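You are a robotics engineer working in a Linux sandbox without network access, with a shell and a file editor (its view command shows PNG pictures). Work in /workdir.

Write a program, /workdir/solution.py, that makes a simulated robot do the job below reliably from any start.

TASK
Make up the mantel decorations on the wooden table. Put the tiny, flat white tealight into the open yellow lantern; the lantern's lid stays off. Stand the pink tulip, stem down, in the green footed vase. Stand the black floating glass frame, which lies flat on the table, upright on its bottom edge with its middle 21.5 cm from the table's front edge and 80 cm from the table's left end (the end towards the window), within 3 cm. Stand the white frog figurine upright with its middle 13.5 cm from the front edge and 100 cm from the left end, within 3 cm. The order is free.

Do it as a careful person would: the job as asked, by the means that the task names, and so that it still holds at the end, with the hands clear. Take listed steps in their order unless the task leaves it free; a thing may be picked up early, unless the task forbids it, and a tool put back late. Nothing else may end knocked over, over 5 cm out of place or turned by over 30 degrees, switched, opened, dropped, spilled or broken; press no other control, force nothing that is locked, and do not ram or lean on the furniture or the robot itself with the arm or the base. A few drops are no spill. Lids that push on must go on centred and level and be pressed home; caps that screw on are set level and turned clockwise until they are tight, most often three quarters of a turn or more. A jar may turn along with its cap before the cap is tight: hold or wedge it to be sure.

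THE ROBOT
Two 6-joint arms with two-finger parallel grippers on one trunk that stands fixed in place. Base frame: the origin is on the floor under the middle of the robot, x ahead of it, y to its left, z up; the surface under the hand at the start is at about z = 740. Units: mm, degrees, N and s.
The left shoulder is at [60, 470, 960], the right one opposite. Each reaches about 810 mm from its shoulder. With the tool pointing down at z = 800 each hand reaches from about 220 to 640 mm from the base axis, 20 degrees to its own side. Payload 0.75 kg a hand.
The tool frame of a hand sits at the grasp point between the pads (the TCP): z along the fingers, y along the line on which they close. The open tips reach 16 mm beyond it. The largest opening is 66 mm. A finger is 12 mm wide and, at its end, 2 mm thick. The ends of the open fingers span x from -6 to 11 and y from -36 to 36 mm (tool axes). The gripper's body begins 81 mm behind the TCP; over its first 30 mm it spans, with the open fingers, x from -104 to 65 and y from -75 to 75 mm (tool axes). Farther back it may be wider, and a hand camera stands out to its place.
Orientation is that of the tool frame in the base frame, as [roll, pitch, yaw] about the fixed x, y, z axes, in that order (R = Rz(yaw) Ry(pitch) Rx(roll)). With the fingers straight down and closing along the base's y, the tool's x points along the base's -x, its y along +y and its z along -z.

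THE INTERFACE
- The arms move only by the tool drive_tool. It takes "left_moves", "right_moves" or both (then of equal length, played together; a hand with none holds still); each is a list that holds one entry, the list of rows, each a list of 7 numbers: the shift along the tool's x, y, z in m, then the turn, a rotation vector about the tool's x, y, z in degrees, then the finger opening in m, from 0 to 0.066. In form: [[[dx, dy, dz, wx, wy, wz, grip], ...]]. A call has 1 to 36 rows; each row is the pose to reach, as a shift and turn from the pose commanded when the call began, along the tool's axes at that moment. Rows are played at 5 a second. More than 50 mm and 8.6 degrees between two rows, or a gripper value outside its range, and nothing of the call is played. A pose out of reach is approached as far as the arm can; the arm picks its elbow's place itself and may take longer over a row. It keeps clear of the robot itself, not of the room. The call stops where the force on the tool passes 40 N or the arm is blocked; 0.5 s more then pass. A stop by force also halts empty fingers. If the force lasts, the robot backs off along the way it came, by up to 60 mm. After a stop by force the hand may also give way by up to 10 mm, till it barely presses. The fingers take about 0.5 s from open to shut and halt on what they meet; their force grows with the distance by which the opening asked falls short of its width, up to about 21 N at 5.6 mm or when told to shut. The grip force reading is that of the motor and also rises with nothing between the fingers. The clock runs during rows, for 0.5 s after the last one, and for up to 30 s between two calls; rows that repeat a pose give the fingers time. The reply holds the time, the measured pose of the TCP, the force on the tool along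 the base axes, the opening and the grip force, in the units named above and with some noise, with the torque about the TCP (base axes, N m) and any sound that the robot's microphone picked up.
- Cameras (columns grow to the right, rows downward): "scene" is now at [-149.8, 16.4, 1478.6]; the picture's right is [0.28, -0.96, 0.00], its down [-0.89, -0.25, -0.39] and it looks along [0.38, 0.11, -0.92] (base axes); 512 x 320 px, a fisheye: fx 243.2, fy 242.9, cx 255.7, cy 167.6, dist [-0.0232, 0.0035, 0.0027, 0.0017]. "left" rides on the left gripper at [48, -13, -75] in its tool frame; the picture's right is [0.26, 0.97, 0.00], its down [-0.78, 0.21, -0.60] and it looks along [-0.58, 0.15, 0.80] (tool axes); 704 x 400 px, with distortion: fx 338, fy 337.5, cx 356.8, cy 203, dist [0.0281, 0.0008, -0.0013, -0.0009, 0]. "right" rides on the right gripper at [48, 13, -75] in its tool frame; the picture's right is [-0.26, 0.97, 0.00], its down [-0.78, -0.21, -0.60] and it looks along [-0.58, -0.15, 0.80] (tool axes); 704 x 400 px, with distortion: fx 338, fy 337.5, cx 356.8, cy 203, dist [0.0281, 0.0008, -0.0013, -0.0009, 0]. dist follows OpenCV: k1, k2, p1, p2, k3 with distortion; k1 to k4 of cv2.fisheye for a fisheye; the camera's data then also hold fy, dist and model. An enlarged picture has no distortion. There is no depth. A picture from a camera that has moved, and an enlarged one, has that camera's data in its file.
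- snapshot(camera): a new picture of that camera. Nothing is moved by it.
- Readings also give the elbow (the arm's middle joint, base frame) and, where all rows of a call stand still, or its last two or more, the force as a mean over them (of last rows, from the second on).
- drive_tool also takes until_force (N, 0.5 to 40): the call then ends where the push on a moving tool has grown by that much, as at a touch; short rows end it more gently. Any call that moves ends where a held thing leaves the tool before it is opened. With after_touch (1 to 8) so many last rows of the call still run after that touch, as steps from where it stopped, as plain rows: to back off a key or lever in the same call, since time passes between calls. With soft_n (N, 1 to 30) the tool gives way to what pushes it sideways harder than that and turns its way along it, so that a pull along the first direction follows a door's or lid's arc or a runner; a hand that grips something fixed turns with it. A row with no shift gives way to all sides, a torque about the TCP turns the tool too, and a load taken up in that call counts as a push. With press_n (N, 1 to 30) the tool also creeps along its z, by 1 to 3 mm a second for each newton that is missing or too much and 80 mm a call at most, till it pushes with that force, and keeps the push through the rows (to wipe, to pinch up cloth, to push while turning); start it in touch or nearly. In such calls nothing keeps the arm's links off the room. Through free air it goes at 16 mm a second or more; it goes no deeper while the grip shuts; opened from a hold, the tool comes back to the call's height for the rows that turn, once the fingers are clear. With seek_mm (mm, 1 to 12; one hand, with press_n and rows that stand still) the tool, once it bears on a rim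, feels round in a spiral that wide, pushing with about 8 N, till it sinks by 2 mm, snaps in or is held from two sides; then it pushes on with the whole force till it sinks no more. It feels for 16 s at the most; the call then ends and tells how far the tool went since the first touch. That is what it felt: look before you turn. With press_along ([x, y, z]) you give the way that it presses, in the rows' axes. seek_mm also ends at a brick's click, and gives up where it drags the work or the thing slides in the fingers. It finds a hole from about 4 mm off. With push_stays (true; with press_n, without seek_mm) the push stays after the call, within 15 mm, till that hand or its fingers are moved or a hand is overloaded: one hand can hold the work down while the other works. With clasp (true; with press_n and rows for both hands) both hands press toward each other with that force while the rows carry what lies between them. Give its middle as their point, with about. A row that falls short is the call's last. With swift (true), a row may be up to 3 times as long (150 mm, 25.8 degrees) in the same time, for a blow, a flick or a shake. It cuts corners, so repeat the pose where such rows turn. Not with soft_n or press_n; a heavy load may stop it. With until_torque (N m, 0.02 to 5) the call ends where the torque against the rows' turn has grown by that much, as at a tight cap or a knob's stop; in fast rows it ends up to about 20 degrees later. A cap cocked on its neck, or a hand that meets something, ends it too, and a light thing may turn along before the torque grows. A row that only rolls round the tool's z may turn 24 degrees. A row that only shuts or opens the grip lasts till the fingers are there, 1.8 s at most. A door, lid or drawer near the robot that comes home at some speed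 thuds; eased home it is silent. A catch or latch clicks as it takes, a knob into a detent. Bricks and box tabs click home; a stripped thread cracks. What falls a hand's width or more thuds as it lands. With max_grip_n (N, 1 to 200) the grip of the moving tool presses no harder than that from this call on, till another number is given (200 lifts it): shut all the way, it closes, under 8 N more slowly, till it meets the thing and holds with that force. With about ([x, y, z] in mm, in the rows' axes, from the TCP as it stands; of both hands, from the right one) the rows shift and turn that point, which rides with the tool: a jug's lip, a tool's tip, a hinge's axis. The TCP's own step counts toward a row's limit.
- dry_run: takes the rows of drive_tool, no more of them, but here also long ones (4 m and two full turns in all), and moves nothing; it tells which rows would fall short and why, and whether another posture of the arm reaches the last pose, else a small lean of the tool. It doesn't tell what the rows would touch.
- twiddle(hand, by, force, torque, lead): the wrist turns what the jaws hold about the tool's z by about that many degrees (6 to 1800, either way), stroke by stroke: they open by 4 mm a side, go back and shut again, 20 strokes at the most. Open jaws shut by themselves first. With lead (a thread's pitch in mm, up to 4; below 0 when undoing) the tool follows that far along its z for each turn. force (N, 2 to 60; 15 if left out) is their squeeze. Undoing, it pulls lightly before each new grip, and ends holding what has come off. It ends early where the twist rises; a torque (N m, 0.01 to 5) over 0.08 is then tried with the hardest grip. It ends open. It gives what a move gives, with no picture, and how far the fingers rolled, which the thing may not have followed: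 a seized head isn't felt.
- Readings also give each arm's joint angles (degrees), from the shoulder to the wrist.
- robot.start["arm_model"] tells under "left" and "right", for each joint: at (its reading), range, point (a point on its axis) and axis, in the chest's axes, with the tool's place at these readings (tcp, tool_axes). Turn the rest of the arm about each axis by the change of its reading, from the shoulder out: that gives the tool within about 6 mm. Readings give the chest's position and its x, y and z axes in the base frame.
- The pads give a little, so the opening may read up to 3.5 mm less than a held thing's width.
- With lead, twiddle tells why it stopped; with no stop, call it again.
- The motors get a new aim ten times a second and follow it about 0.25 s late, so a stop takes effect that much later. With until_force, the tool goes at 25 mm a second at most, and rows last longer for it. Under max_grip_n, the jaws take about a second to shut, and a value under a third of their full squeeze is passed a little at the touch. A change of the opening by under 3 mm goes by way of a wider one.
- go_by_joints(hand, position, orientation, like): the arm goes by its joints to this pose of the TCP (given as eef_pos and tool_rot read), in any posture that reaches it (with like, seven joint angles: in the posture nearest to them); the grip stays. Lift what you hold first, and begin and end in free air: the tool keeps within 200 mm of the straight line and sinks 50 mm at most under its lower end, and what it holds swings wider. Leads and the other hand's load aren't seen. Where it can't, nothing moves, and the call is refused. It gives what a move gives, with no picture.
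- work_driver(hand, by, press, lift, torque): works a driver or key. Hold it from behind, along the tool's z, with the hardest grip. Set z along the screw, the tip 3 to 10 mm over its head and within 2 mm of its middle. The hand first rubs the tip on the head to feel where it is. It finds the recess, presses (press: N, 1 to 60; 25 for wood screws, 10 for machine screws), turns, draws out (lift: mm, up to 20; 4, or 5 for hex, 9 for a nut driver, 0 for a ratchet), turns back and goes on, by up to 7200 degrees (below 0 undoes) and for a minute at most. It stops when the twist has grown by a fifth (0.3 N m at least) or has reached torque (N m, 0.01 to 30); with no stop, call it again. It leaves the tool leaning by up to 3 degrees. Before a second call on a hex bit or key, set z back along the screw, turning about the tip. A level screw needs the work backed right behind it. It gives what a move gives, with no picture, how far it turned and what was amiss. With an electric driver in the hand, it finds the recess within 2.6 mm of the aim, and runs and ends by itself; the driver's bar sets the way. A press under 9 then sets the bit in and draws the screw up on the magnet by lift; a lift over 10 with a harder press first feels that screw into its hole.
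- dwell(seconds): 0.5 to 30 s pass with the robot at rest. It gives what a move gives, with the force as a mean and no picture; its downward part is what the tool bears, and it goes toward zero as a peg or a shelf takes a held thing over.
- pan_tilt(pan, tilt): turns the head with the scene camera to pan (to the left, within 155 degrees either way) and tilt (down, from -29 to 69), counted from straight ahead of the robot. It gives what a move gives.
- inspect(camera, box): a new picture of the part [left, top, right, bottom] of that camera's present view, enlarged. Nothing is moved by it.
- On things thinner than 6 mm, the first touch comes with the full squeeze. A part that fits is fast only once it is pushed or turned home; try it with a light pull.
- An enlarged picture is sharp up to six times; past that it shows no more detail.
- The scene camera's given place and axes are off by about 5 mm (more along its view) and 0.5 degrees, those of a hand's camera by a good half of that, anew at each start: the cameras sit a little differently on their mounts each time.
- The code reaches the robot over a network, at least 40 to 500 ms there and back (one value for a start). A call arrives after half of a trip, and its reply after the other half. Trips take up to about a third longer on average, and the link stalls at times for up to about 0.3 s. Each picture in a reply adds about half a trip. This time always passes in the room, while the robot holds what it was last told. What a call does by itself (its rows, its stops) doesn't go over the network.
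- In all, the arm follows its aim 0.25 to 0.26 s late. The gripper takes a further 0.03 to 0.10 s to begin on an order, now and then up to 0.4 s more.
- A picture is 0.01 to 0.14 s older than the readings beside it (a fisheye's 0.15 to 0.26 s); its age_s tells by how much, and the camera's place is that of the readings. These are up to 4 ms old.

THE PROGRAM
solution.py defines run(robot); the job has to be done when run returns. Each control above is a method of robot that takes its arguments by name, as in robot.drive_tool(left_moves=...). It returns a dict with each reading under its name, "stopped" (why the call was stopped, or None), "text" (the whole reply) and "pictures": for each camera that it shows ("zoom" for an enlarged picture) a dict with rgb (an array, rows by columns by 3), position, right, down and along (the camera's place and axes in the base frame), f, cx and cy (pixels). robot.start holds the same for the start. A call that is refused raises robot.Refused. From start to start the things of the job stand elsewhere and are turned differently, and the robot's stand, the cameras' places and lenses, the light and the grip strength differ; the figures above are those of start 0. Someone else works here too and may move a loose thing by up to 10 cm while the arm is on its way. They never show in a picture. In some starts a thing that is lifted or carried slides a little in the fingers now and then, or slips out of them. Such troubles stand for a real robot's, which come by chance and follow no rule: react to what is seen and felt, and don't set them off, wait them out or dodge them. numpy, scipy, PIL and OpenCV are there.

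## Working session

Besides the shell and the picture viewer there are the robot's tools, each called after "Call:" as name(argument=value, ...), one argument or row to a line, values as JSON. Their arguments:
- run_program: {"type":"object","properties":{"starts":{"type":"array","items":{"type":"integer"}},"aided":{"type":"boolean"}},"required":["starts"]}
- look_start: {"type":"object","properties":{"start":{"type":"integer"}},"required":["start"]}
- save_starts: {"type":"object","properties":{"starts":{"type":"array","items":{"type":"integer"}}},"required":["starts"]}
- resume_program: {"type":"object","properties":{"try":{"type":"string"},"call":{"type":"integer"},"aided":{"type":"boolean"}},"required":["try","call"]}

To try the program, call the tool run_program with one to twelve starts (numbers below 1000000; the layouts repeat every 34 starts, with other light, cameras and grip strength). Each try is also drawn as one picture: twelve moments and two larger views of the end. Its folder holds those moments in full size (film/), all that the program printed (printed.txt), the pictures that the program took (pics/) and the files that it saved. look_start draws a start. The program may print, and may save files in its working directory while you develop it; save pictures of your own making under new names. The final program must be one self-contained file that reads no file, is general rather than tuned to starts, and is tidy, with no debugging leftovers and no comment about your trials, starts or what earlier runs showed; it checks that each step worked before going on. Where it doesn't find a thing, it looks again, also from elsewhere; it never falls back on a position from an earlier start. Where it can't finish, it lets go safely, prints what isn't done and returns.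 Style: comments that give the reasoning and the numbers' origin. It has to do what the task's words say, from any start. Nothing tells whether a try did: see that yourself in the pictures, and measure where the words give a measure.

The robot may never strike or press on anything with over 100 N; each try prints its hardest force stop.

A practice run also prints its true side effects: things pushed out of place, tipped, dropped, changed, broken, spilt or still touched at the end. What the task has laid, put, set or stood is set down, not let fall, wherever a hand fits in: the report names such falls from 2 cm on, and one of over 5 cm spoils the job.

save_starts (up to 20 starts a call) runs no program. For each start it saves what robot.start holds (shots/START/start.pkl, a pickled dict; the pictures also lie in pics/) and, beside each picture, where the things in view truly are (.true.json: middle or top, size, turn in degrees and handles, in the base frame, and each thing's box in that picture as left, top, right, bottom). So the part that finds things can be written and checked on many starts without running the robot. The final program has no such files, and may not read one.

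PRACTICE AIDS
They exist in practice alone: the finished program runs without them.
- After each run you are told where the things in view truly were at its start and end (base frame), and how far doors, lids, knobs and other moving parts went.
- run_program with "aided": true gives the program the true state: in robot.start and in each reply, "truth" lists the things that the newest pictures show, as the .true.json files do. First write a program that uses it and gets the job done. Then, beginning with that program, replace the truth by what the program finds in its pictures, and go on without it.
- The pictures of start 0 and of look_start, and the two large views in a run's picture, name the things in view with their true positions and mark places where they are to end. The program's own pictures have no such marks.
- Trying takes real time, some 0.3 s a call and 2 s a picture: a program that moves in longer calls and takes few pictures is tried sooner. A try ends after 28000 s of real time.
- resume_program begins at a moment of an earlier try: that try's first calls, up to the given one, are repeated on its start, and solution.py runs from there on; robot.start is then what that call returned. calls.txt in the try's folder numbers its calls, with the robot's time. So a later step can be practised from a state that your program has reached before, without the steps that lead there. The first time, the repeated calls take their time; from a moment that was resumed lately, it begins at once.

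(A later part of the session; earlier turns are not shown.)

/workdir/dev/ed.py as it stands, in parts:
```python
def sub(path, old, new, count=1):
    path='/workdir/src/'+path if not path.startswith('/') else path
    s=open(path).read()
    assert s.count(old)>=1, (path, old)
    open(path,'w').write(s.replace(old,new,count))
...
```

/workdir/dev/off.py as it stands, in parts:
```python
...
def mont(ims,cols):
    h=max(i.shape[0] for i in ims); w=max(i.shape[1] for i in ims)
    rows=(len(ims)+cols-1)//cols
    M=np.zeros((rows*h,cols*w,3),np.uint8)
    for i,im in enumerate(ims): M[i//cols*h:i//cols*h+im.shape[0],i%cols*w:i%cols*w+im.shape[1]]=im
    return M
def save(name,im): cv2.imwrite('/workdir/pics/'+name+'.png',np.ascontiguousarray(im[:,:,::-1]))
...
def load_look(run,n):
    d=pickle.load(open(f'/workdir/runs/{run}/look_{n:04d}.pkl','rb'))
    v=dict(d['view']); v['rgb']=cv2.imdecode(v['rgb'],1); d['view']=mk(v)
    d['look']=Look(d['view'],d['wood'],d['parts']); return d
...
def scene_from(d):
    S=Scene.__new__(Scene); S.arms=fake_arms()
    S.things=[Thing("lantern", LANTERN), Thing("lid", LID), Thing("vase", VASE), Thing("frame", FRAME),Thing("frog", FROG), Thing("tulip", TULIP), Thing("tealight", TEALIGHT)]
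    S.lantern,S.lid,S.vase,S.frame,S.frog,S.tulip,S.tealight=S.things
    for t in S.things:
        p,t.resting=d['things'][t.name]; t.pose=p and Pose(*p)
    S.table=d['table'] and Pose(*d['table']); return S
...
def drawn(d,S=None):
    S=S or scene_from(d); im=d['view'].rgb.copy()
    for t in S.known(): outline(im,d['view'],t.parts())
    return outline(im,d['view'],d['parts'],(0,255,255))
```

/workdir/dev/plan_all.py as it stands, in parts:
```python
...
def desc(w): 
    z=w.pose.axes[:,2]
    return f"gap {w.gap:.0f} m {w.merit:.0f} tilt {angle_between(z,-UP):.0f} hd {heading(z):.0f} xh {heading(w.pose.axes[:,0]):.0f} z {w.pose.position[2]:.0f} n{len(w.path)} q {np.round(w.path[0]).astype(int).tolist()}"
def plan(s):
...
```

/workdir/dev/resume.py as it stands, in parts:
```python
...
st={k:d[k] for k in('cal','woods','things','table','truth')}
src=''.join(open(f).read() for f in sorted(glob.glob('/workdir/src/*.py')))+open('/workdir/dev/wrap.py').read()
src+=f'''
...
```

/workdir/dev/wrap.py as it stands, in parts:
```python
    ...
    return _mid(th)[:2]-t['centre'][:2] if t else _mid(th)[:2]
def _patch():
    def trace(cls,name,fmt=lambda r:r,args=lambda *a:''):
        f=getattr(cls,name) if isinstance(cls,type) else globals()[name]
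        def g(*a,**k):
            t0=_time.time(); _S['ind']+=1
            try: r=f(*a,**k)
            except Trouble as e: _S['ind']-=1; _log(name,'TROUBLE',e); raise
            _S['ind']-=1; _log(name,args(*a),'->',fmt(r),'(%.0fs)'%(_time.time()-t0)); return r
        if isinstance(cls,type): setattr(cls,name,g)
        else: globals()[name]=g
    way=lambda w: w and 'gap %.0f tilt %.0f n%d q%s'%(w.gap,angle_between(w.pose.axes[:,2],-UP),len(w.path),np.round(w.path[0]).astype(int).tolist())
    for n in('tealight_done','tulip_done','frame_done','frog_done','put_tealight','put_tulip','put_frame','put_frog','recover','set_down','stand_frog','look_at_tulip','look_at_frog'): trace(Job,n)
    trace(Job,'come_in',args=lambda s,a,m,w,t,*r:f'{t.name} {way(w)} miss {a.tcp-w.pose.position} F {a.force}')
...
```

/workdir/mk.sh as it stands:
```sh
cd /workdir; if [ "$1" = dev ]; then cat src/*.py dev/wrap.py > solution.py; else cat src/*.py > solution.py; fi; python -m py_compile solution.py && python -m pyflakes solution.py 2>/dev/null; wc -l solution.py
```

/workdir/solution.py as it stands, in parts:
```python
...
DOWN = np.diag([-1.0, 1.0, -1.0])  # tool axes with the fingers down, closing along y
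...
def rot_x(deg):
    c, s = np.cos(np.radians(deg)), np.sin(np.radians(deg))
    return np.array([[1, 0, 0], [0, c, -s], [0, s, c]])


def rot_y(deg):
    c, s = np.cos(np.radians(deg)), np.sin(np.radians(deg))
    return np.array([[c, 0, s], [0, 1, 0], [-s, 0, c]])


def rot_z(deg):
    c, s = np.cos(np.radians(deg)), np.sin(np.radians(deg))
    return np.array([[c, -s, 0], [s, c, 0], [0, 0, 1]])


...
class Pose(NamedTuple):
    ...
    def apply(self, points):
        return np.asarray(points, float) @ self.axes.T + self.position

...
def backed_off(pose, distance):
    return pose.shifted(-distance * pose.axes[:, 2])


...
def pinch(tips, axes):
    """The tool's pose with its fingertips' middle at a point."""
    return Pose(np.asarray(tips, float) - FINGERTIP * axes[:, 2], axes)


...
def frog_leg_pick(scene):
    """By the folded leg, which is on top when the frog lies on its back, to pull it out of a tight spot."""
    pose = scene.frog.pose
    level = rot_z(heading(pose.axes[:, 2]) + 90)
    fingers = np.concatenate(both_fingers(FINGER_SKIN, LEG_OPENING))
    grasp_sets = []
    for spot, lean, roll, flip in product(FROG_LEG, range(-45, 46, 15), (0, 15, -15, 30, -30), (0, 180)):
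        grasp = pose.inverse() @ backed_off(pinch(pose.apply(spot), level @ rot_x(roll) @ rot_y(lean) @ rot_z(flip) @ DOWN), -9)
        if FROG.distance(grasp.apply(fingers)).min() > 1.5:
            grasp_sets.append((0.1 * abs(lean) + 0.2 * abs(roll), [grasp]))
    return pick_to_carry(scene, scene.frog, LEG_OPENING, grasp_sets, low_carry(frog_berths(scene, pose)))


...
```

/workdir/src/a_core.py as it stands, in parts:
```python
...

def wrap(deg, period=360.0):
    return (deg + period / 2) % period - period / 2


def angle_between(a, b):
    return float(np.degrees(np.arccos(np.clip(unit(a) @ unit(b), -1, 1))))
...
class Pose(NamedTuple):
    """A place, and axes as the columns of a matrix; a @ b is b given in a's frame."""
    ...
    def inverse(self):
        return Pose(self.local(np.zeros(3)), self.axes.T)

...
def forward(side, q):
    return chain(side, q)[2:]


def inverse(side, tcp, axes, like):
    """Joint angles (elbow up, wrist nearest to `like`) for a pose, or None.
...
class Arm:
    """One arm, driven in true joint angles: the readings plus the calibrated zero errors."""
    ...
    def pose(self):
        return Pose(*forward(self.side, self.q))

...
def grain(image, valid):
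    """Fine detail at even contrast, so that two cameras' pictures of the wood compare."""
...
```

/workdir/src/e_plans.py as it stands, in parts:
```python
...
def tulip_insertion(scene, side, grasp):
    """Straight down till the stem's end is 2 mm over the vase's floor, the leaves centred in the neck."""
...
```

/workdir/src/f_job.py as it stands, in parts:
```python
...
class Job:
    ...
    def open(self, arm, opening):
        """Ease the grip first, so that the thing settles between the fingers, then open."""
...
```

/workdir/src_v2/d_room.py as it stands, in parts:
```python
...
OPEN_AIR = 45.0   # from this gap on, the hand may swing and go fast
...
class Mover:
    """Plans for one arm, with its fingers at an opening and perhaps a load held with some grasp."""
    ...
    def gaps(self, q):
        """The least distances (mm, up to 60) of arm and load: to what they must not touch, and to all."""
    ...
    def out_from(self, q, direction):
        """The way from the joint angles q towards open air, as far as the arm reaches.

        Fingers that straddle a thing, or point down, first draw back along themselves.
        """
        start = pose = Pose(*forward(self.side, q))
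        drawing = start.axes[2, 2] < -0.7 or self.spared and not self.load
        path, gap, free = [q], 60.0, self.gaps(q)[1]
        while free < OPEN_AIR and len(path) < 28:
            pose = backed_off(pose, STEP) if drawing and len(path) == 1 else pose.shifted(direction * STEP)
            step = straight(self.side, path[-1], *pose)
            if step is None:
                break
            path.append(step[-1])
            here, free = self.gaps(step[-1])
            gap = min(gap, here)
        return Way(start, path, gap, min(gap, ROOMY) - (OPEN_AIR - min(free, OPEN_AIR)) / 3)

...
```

```bash
cd /workdir; cat dev/mc.py; cat dev/ed.py; cat dev/all34.py
```

```text
__name__='x'; exec(open('/workdir/dev/plan_all.py').read())
def free(S,th):
    P=S.table.local(th.points())*[1,-1,1]
    return P[:,0].min()>5 and P[:,1].min()>5 and min(to_box(P,*np.array([a,b,(-100,h)],float).T).min() for a,b,h in KEEP_OUT)>0 and all(min(o.shape.distance(o.pose.local(th.points())).min(),th.shape.distance(th.pose.local(o.points())).min())>5 for o in S.known() if o is not th)
def whole(S,out):
    def routes(p,th,w):
        Mover(S,p.side,p.opening).route(PARK,p.way.path[-1])
        c=Mover(S,p.side,40,(),th,p.grasp); o=c.best_out(p.way.path[0]); c.route(o.path[-1],w.path[-1]); return min(o.gap,w.gap,p.way.gap)
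    out.append('teal')
    if cramped(S,tealight_pick):
        with suppress(NoRoom):
            p=tealight_side_pick(S); w=laying(S,S.tealight,p.side,p.grasp,50,tealight_berths(S,S.tealight.pose)); out.append('side%.0f t%.0f'%(routes(p,S.tealight,w),angle_between(p.way.pose.axes[:,2],-UP))); S.tealight.pose=w.pose@p.grasp.inverse()
    p=tealight_pick(S); w=tealight_drop(S,p.side,p.grasp); out.append('%.0f'%routes(p,S.tealight,w)); S.tealight.pose=S.lantern.pose
    out.append('tulip')
    if cramped(S,tulip_pick):
        with suppress(NoRoom):
            p=stem_pick(S); w=laying(S,S.tulip,p.side,p.grasp,26,tulip_berths(S,S.tulip.pose)); out.append('stem%.0f'%routes(p,S.tulip,w)); S.tulip.pose=w.pose@p.grasp.inverse()
    p=tulip_pick(S); w=tulip_insertion(S,p.side,p.grasp); out.append('%.0f'%routes(p,S.tulip,w)); S.tulip.pose=w.pose@p.grasp.inverse()
    if cramped(S,frame_pick):
        with suppress(NoRoom):
            p=frame_pull_pick(S); c=frame_pull(S,p.side,p.grasp,p.way.path[0],S.frame.pose); out.append('pull%s'%(c.goal.position-S.frame.pose.position)[:2].round()); S.frame.pose=c.goal
    for name,th,pk,cy in (('frame',S.frame,frame_pick,frame_carry),('frog',S.frog,frog_pick,low_carry(frog_spots(S)[::2]))):
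        out.append(name); p=pk(S); Mover(S,p.side,p.opening).route(PARK,p.way.path[-1]); c=cy(S,p.side,p.grasp,p.way.path[0],th.pose); th.pose=c.goal; out.append('%.0f/%.0f t%.0f'%(p.way.gap,c.merit,angle_between(p.way.pose.axes[:,2],-UP)))
def case(seed,which=None):
    rng=np.random.default_rng(seed); s=int(rng.integers(34)); S=scene_of(s)
    th=getattr(S,which or ['lantern','vase','tulip','tealight','frame','frog'][seed%6]); p0=th.pose
    for _ in range(200):
        th.pose=p0.turned(rot_z(rng.uniform(-20,20))).shifted(rot_z(rng.uniform(0,360))@[rng.uniform(40,100),0,0])
        if free(S,th): break
    else: th.pose=p0
    return S,[f'{seed} L{s} {th.name} {(th.pose.position-p0.position)[:2].round()}']
if len(sys.argv)>2:
  for seed in (range(int(sys.argv[1]),int(sys.argv[2])) if sys.argv[1]!='-' else map(int,sys.argv[2:])):
    S,out=case(seed,os.environ.get('WHICH')); t=time.time()
    try: whole(S,out)
    except Trouble as e: out.append('TROUBLE '+str(e)[:30])
    print(*out,'(%.0fs)'%(time.time()-t),flush=True)
def sub(path, old, new, count=1):
    path='/workdir/src/'+path if not path.startswith('/') else path
    s=open(path).read()
    assert s.count(old)>=1, (path, old)
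    open(path,'w').write(s.replace(old,new,count))
def between(path, start, end, new):
    path='/workdir/src/'+path if not path.startswith('/') else path
    s=open(path).read(); a=s.index(start); b=s.index(end,a) if end else len(s)
    open(path,'w').write(s[:a]+new+s[b:])
A,B,C,D,E,F='a_core.py','b_shapes.py','c_seeing.py','d_room.py','e_plans.py','f_job.py'
import sys
a=sys.argv[1:]; sys.argv=sys.argv[:1]
exec(open('/workdir/dev/mc.py').read())
for s in (range(int(a[0]),int(a[1])) if a[0]!='-' else map(int,a[1:])):
    S=scene_of(s); out=[f'L{s}']; t=time.time()
    try: whole(S,out)
    except Trouble as e: out.append('TROUBLE '+str(e)[:30])
    print(*out,'(%.0fs)'%(time.time()-t),flush=True)
```

```bash
cd /workdir; cat dev/off.py; cat dev/plan_all.py | head -40; ls runs/039_start202/look_01[789]*
```

```text
import sys,pickle,glob,os
exec(open('/workdir/src/a_core.py').read())
for f in sorted(glob.glob('/workdir/src/[b-y]_*.py')): exec(compile(open(f).read(),f,'exec'))
np.set_printoptions(linewidth=200,suppress=True,precision=1)
def mk(d):
    v=View.__new__(View); v.__dict__.update(d); return v
def mont(ims,cols):
    h=max(i.shape[0] for i in ims); w=max(i.shape[1] for i in ims)
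    rows=(len(ims)+cols-1)//cols
    M=np.zeros((rows*h,cols*w,3),np.uint8)
    for i,im in enumerate(ims): M[i//cols*h:i//cols*h+im.shape[0],i%cols*w:i%cols*w+im.shape[1]]=im
    return M
def save(name,im): cv2.imwrite('/workdir/pics/'+name+'.png',np.ascontiguousarray(im[:,:,::-1]))
def plane(v,O,A,B,ra,rb,s=2.5,grid=20,gamma=1.0):
    a=np.arange(ra[0],ra[1],1/s); b=np.arange(rb[0],rb[1],1/s)
    P=O+a[None,:,None]*A+b[:,None,None]*B
    im=sample(v.rgb,v.pixels(P.reshape(-1,3)).reshape(len(b),len(a),2))
    im=((im/255.)**gamma*255).astype(np.uint8); o=im.copy()
    for x in range(int(np.ceil(ra[0]/grid))*grid,ra[1],grid):
        c=int((x-ra[0])*s); cv2.line(o,(c,0),(c,len(b)),(255,0,0) if x==0 else (0,255,255),1)
    for x in range(int(np.ceil(rb[0]/grid))*grid,rb[1],grid):
        c=int((x-rb[0])*s); cv2.line(o,(0,c),(len(a),c),(255,0,0) if x==0 else (0,255,255),1)
    im=cv2.addWeighted(im,0.65,o,0.35,0)
    for x in range(int(np.ceil(ra[0]/grid))*grid,ra[1],grid): cv2.putText(im,str(x),(int((x-ra[0])*s)+1,10),0,0.35,(255,255,0))
    for x in range(int(np.ceil(rb[0]/grid))*grid,rb[1],grid): cv2.putText(im,str(x),(0,int((x-rb[0])*s)-1),0,0.35,(255,255,0))
    return im
def load_look(run,n):
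    d=pickle.load(open(f'/workdir/runs/{run}/look_{n:04d}.pkl','rb'))
    v=dict(d['view']); v['rgb']=cv2.imdecode(v['rgb'],1); d['view']=mk(v)
    d['look']=Look(d['view'],d['wood'],d['parts']); return d
def fake_arms():
    from types import SimpleNamespace as NS
    return {k:NS(balks=[]) for k in MIRROR}
def scene_from(d):
    S=Scene.__new__(Scene); S.arms=fake_arms()
    S.things=[Thing("lantern", LANTERN), Thing("lid", LID), Thing("vase", VASE), Thing("frame", FRAME),Thing("frog", FROG), Thing("tulip", TULIP), Thing("tealight", TEALIGHT)]
    S.lantern,S.lid,S.vase,S.frame,S.frog,S.tulip,S.tealight=S.things
    for t in S.things:
        p,t.resting=d['things'][t.name]; t.pose=p and Pose(*p)
    S.table=d['table'] and Pose(*d['table']); return S
def outline(im,view,parts,col=(255,0,255)):
    m=cover(view,parts,0).astype(np.uint8); cs,_=cv2.findContours(m,cv2.RETR_LIST,cv2.CHAIN_APPROX_NONE); cv2.drawContours(im,cs,-1,col,1); return im
def drawn(d,S=None):
    S=S or scene_from(d); im=d['view'].rgb.copy()
    for t in S.known(): outline(im,d['view'],t.parts())
    return outline(im,d['view'],d['parts'],(0,255,255))
exec(open('/workdir/dev/off.py').read())
import json,time
class FakeEyes:
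    class whole: position=np.array([-133,0,1492.])
def scene_of(s):
    th={}
    for c in ['scene','left','right']:
        for t in json.load(open(f'/workdir/shots/{s}/pics/000_{c}.true.json'))['things']: th.setdefault(t['name'],t)
    t=th['framing table']; t=np.array(t.get('top',t.get('centre')),float)
    S=Scene.__new__(Scene); S.eyes=FakeEyes; S.arms=fake_arms()
    S.things=[Thing("lantern", LANTERN), Thing("lid", LID), Thing("vase", VASE), Thing("frame", FRAME),Thing("frog", FROG), Thing("tulip", TULIP), Thing("tealight", TEALIGHT)]
    S.lantern,lid,S.vase,S.frame,S.frog,S.tulip,S.tealight=S.things
    S.table=Pose(t+[-320,900,0])
    P=lambda n:Pose(at_height(th[n]['centre'],740))
    S.lantern.pose=P('ceramic lantern');S.vase.pose=P('footed vase');S.tealight.pose=P('tealight');S.frog.pose=P('frog figurine')
    lid.pose=Pose(t+[-175,755,0]); S.frame.pose=Pose(t+[-171,-30,0])@FRAME.FLAT
    S.tulip.pose=Pose(t+[-159+105,411,0])@TULIP.rests[0]
    return S
def desc(w): 
    z=w.pose.axes[:,2]
    return f"gap {w.gap:.0f} m {w.merit:.0f} tilt {angle_between(z,-UP):.0f} hd {heading(z):.0f} xh {heading(w.pose.axes[:,0]):.0f} z {w.pose.position[2]:.0f} n{len(w.path)} q {np.round(w.path[0]).astype(int).tolist()}"
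def plan(s):
    S=scene_of(s); print('START',s)
    for name,th,pk in (('teal',S.tealight,tealight_pick),('tulip',S.tulip,tulip_pick),('frame',S.frame,frame_pick),('frog',S.frog,frog_pick)):
        t=time.time()
        if os.environ.get('ONLY') and name not in os.environ['ONLY']:
            if name=='teal': th.pose=S.lantern.pose
            continue
        try:
            try: p=pk(S)
            except NoRoom:
                if name!='tulip': raise
                p=stem_pick(S); w=tulip_laying(S,p.side,p.grasp,tulip_berths(S,th.pose))
                print(f'  STEM {time.time()-t:.1f}s',p.side,p.grasp.position,desc(p.way)); th.pose=w.pose@p.grasp.inverse(); print('    lay',th.pose.position,round(heading(th.pose.axes[:,0])),desc(w))
                c=Mover(S,p.side,10,(),th,p.grasp); o=c.best_out(p.way.path[0]); print('    out gap %.0f'%o.gap,len(c.route(o.path[-1],w.path[-1])))
                p=pk(S)
            t1=time.time()-t
            print(f'  {name} {p.side} {t1:.1f}s',desc(p.way))
            r=Mover(S,p.side,p.opening).route(PARK,p.way.path[-1])
            if name in('teal','tulip'):
runs/039_start202/look_0172.pkl
runs/039_start202/look_0174.pkl
runs/039_start202/look_0178.pkl
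runs/039_start202/look_0180.pkl
runs/039_start202/look_0189.pkl
runs/039_start202/look_0190.pkl
runs/039_start202/look_0192.pkl
```

```bash
cd /workdir; cat > /tmp/t1.py <<'EOF'
exec(open('/workdir/dev/plan_all.py').read().split('def plan(s)')[0])
d=load_look('039_start202',189); S=scene_from(d); S.eyes=FakeEyes
q=d['arms']['left'][0]; pose=Pose(*forward('left',q)); grasp=S.tulip.pose.inverse()@pose
print(q,pose.position,grasp)
w=tulip_insertion(S,'left',grasp); print(desc(w))
m=Mover(S,'left',30,[S.vase],S.tulip,grasp)
for q in w.path: print(forward('left',q)[0],np.round(q),np.round(m.gaps(q),1))
ims=[drawn(load_look('039_start202',n)) for n in (190,192)]
save('t',mont(ims,2))
EOF
python /tmp/t1.py
```

```text
[-27.4  -6.6  59.6 102.5 111.4 -52.1] [ 305.1  392.5 1433.5] Pose(position=array([-0.8,  0.8, -4.1]), axes=array([[-1. ,  0. , -0. ],
       [-0. , -1. ,  0.1],
       [-0. ,  0.1,  1. ]]))
gap 18 m 15 tilt 87 hd -87 xh 92 z 1002 n28 q [-27, 5, 138, 68, 102, -147]
[ 305.3  393.  1002.2] [ -27.    5.  138.   68.  102. -147.] [49.8 13.9]
[ 305.3  393.  1018.2] [ -27.    2.  138.   69.  103. -143.] [49.4 19.9]
[ 305.3  393.  1034.2] [ -27.   -1.  137.   70.  105. -139.] [49.1 20.3]
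[ 305.3  393.  1050.2] [ -27.   -3.  136.   71.  106. -136.] [48.2 20.3]
[ 305.3  393.  1066.2] [ -27.   -5.  134.   72.  107. -132.] [47.7 23.6]
[ 305.3  393.  1082.2] [ -27.   -8.  133.   73.  108. -129.] [47.7 21.9]
[ 305.3  393.  1098.2] [ -27.   -9.  131.   74.  109. -125.] [46.9 21.9]
[ 305.3  393.  1114.2] [ -27.  -11.  129.   75.  110. -121.] [46.4 18.2]
[ 305.3  393.  1130.2] [ -27.  -13.  127.   77.  111. -118.] [46.4 15.6]
[ 305.3  393.  1146.2] [ -27.  -14.  125.   78.  112. -114.] [46.3 19.5]
[ 305.3  393.  1162.2] [ -27.  -15.  123.   79.  112. -111.] [45.6 24.2]
[ 305.3  393.  1178.2] [ -27.  -16.  121.   80.  113. -107.] [42.7 33.9]
[ 305.3  393.  1194.2] [ -27.  -17.  118.   82.  113. -104.] [40.9 40.9]
[ 305.3  393.  1210.2] [ -27.  -17.  116.   83.  114. -101.] [40.3 40.3]
[ 305.3  393.  1226.2] [-27. -18. 113.  84. 114. -97.] [39.8 39.8]
[ 305.3  393.  1242.2] [-27. -18. 110.  86. 114. -94.] [39.2 39.2]
[ 305.3  393.  1258.2] [-27. -18. 107.  87. 114. -90.] [38.9 38.9]
[ 305.3  393.  1274.2] [-27. -18. 104.  89. 115. -87.] [38. 38.]
[ 305.3  393.  1290.2] [-27. -17. 101.  90. 115. -84.] [38.1 38.1]
[ 305.3  393.  1306.2] [-27. -17.  97.  91. 115. -80.] [37. 37.]
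[ 305.3  393.  1322.2] [-27. -16.  93.  93. 114. -77.] [37. 37.]
[ 305.3  393.  1338.2] [-27. -16.  90.  94. 114. -74.] [38.3 38.3]
[ 305.3  393.  1354.2] [-27. -15.  85.  96. 114. -70.] [40.9 40.9]
[ 305.3  393.  1370.2] [-27. -14.  81.  97. 114. -67.] [42.4 42.4]
[ 305.3  393.  1386.2] [-27. -12.  77.  98. 113. -63.] [42.8 42.8]
[ 305.3  393.  1402.2] [-27. -11.  72. 100. 113. -60.] [43.6 43.6]
[ 305.3  393.  1418.2] [-27.  -9.  66. 101. 112. -56.] [44.8 44.8]
[ 305.3  393.  1434.2] [-27.  -7.  60. 103. 111. -52.] [46.4 46.4]
```

View /workdir/pics/t.png

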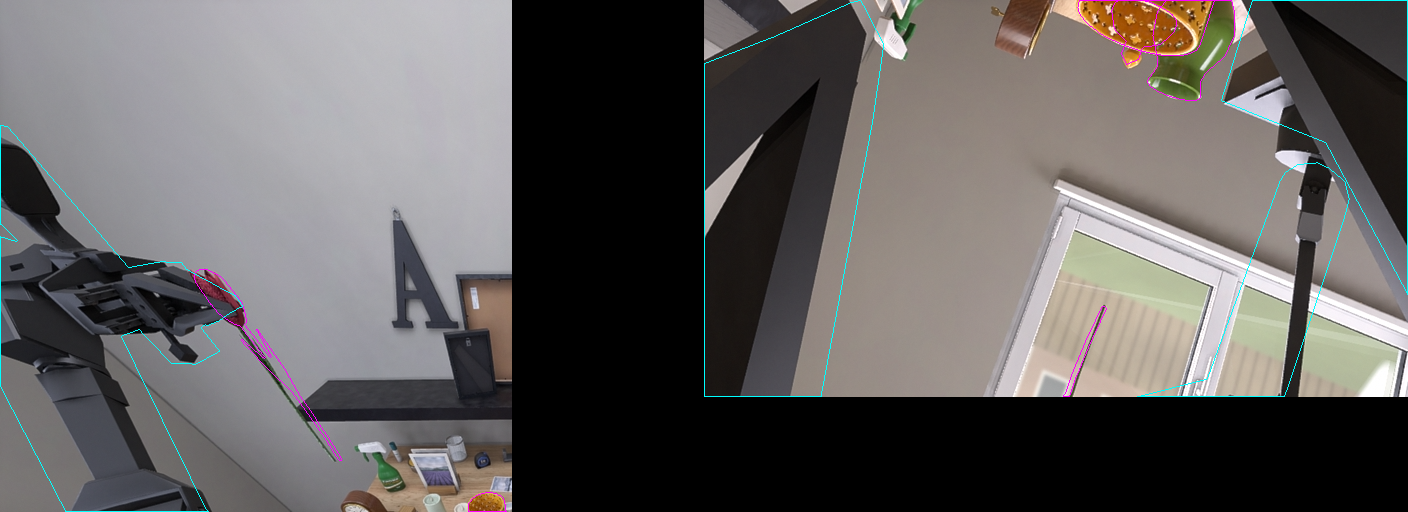

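```bash
cd /workdir; cp -r src src_v3; cat > /tmp/e.py <<'EOF'
exec(open('/workdir/dev/ed.py').read())
sub(D,'''            path.append(step[-1])
            here, free = self.gaps(step[-1])
            gap = min(gap, here)
''','''            here, then = self.gaps(step[-1])
            if 0.75 * OPEN_AIR < then < free + 1:   # what is still near, such as the arm itself, stays so
                break
            path.append(step[-1])
            gap, free = min(gap, here), then
''')
EOF
python /tmp/e.py; sh mk.sh; awk 'length>120{print FILENAME": "FNR": "length}' src/*.py; python /tmp/t1.py | head -4
```

```text
2226 solution.py
src/e_plans.py: 356: 128
[-27.4  -6.6  59.6 102.5 111.4 -52.1] [ 305.1  392.5 1433.5] Pose(position=array([-0.8,  0.8, -4.1]), axes=array([[-1. ,  0. , -0. ],
       [-0. , -1. ,  0.1],
       [-0. ,  0.1,  1. ]]))
gap 18 m 15 tilt 87 hd -77 xh 102 z 1002 n13 q [-30, 0, 145, 74, 97, -147]
```

```bash
cd /workdir; cat > /tmp/e.py <<'EOF'
exec(open('/workdir/dev/ed.py').read())
sub(E,'''        grasp = pose.inverse() @ backed_off(pinch(pose.apply(spot), level @ rot_x(roll) @ rot_y(lean) @ rot_z(flip) @ DOWN), -9)
''','''        tool = pinch(pose.apply(spot), level @ rot_x(roll) @ rot_y(lean) @ rot_z(flip) @ DOWN)
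        grasp = pose.inverse() @ backed_off(tool, -9)
''')
EOF
python /tmp/e.py; sh mk.sh; python - <<'EOF'
import ast,re
src=open('/workdir/solution.py').read()
t=ast.parse(src)
names=set()
for n in ast.walk(t):
    if isinstance(n,(ast.FunctionDef,ast.ClassDef)): names.add(n.name)
    if isinstance(n,ast.Assign):
        for x in n.targets:
            for y in ast.walk(x):
                if isinstance(y,ast.Name): names.add(y.id)
                if isinstance(y,ast.Attribute): names.add(y.attr)
    if isinstance(n,(ast.Import,ast.ImportFrom)):
        for a in n.names: names.add(a.asname or a.name)
for n in sorted(names):
    if len(re.findall(r'\b'+n+r'\b',src))<2: print('once',n)
EOF
grep -n "\.force\b" solution.py; head -12 solution.py; (python dev/all34.py 0 17 > /tmp/a1.txt & python dev/all34.py 17 34 > /tmp/a2.txt; wait); cat /tmp/a1.txt /tmp/a2.txt
```

```text
2227 solution.py
once __matmul__
once run
once wrap
227:        self.force = np.array(reply[self.side + "_wrist_force"], float)
from contextlib import suppress
from itertools import product
from typing import NamedTuple

import cv2
import numpy as np
from scipy.optimize import least_squares, minimize
from scipy.spatial.transform import Rotation

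TABLE_Z = 740.0                   # height of the table top, from the robot's description
UP = np.array([0.0, 0.0, 1.0])
DOWN = np.diag([-1.0, 1.0, -1.0])  # tool axes with the fingers down, closing along y
L0 teal 15 tulip 13 frame 18/11 t0 frog 18/14 t0 (14s)
L1 teal 15 tulip 13 frame 18/16 t0 frog 18/13 t0 (17s)
L2 teal 18 tulip stem7 18 frame 18/14 t20 frog 18/13 t0 (13s)
L3 teal 15 tulip stem7 18 frame 18/16 t0 frog 18/13 t0 (13s)
L4 teal 15 tulip stem7 18 frame 18/14 t20 frog 18/13 t0 (15s)
L5 teal 15 tulip 13 frame 18/16 t10 frog 18/14 t0 (11s)
L6 teal 18 tulip 12 frame 18/15 t10 frog 18/14 t0 (12s)
L7 teal 18 tulip 13 frame 18/15 t10 frog 18/13 t0 (8s)
L8 teal 15 tulip 9 frame 18/15 t10 frog 18/13 t0 (9s)
L9 teal 15 tulip 13 frame 18/14 t20 frog 18/13 t0 (9s)
L10 teal 18 tulip stem7 18 frame 18/16 t0 frog 18/14 t0 (10s)
L11 teal 18 tulip 13 frame 18/15 t20 frog 18/13 t0 (9s)
L12 teal 15 tulip 13 frame 18/15 t20 frog 18/14 t0 (14s)
L13 teal 18 tulip 13 frame 18/16 t0 frog 18/13 t0 (11s)
L14 teal 18 tulip 13 frame 18/16 t0 frog 18/13 t0 (6s)
L15 teal 18 tulip 13 frame 18/15 t10 frog 18/13 t0 (7s)
L16 teal 18 tulip stem11 18 frame 18/11 t0 frog 18/14 t0 (14s)
L17 teal 16 tulip 13 frame 18/16 t0 frog 18/13 t0 (10s)
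L18 teal 18 tulip 13 frame 18/16 t0 frog 18/13 t0 (8s)
L19 teal 14 tulip 13 frame 18/12 t0 frog 18/13 t0 (12s)
L20 teal 10 tulip 13 frame 18/16 t10 frog 18/13 t0 (10s)
L21 teal 18 tulip 9 frame 18/15 t10 frog 18/13 t0 (6s)
L22 teal 18 tulip 13 frame 18/16 t0 frog 18/14 t0 (14s)
L23 teal 18 tulip 13 frame 18/14 t20 frog 18/13 t0 (12s)
L24 teal 18 tulip 13 frame 18/16 t0 frog 18/14 t0 (12s)
L25 teal 18 tulip 13 frame 18/16 t0 frog 18/14 t0 (8s)
L26 teal 18 tulip stem7 18 frame 18/10 t0 frog 18/13 t0 (19s)
L27 teal 15 tulip 13 frame 18/14 t20 frog 18/13 t0 (11s)
L28 teal 18 tulip 13 frame 18/16 t0 frog 18/13 t0 (12s)
L29 teal 15 tulip 13 frame 18/15 t10 frog 18/13 t0 (9s)
L30 teal 15 tulip stem7 18 frame 18/16 t0 frog 18/13 t0 (15s)
L31 teal 15 tulip 13 frame 18/14 t0 frog 18/14 t0 (8s)
L32 teal 18 tulip stem7 18 frame 18/16 t0 frog 18/13 t0 (11s)
L33 teal 15 tulip 13 frame 18/16 t0 frog 18/13 t0 (15s)
```

```bash
cd /workdir; cat > /tmp/e.py <<'EOF'
exec(open('/workdir/dev/ed.py').read())
sub(A,'''def wrap(deg, period=360.0):
    return (deg + period / 2) % period - period / 2


''','')
sub(A,'''        self.force = np.array(reply[self.side + "_wrist_force"], float)
''','')
sub('/workdir/dev/wrap.py','''def _patch():
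''','''def _patch():
    rd=Arm._read
    def _read(a,reply): rd(a,reply); a.force=np.array(reply[a.side+"_wrist_force"],float)
    Arm._read=_read
''')
sub(A,'''from contextlib import suppress
''','''"""Make up the mantel decorations: tealight into the lantern, tulip into the vase, frame and frog upright.

The hands lie degrees from where they are read, so arms and cameras are first calibrated on the
table's wood grain. The things are then found by fitting their outlines to colours, and every move
is planned with them as obstacles. Things may be moved or may slip at any time: a hand looks again
before it closes in, and each step is checked by sight and done again where the check fails.

Units are mm and degrees, in the robot's base frame unless a comment says otherwise.
"""

from contextlib import suppress
''')
EOF
python /tmp/e.py; sh mk.sh dev; grep -n "wrap(" dev/*.py | head
```

```text
2334 solution.py
```

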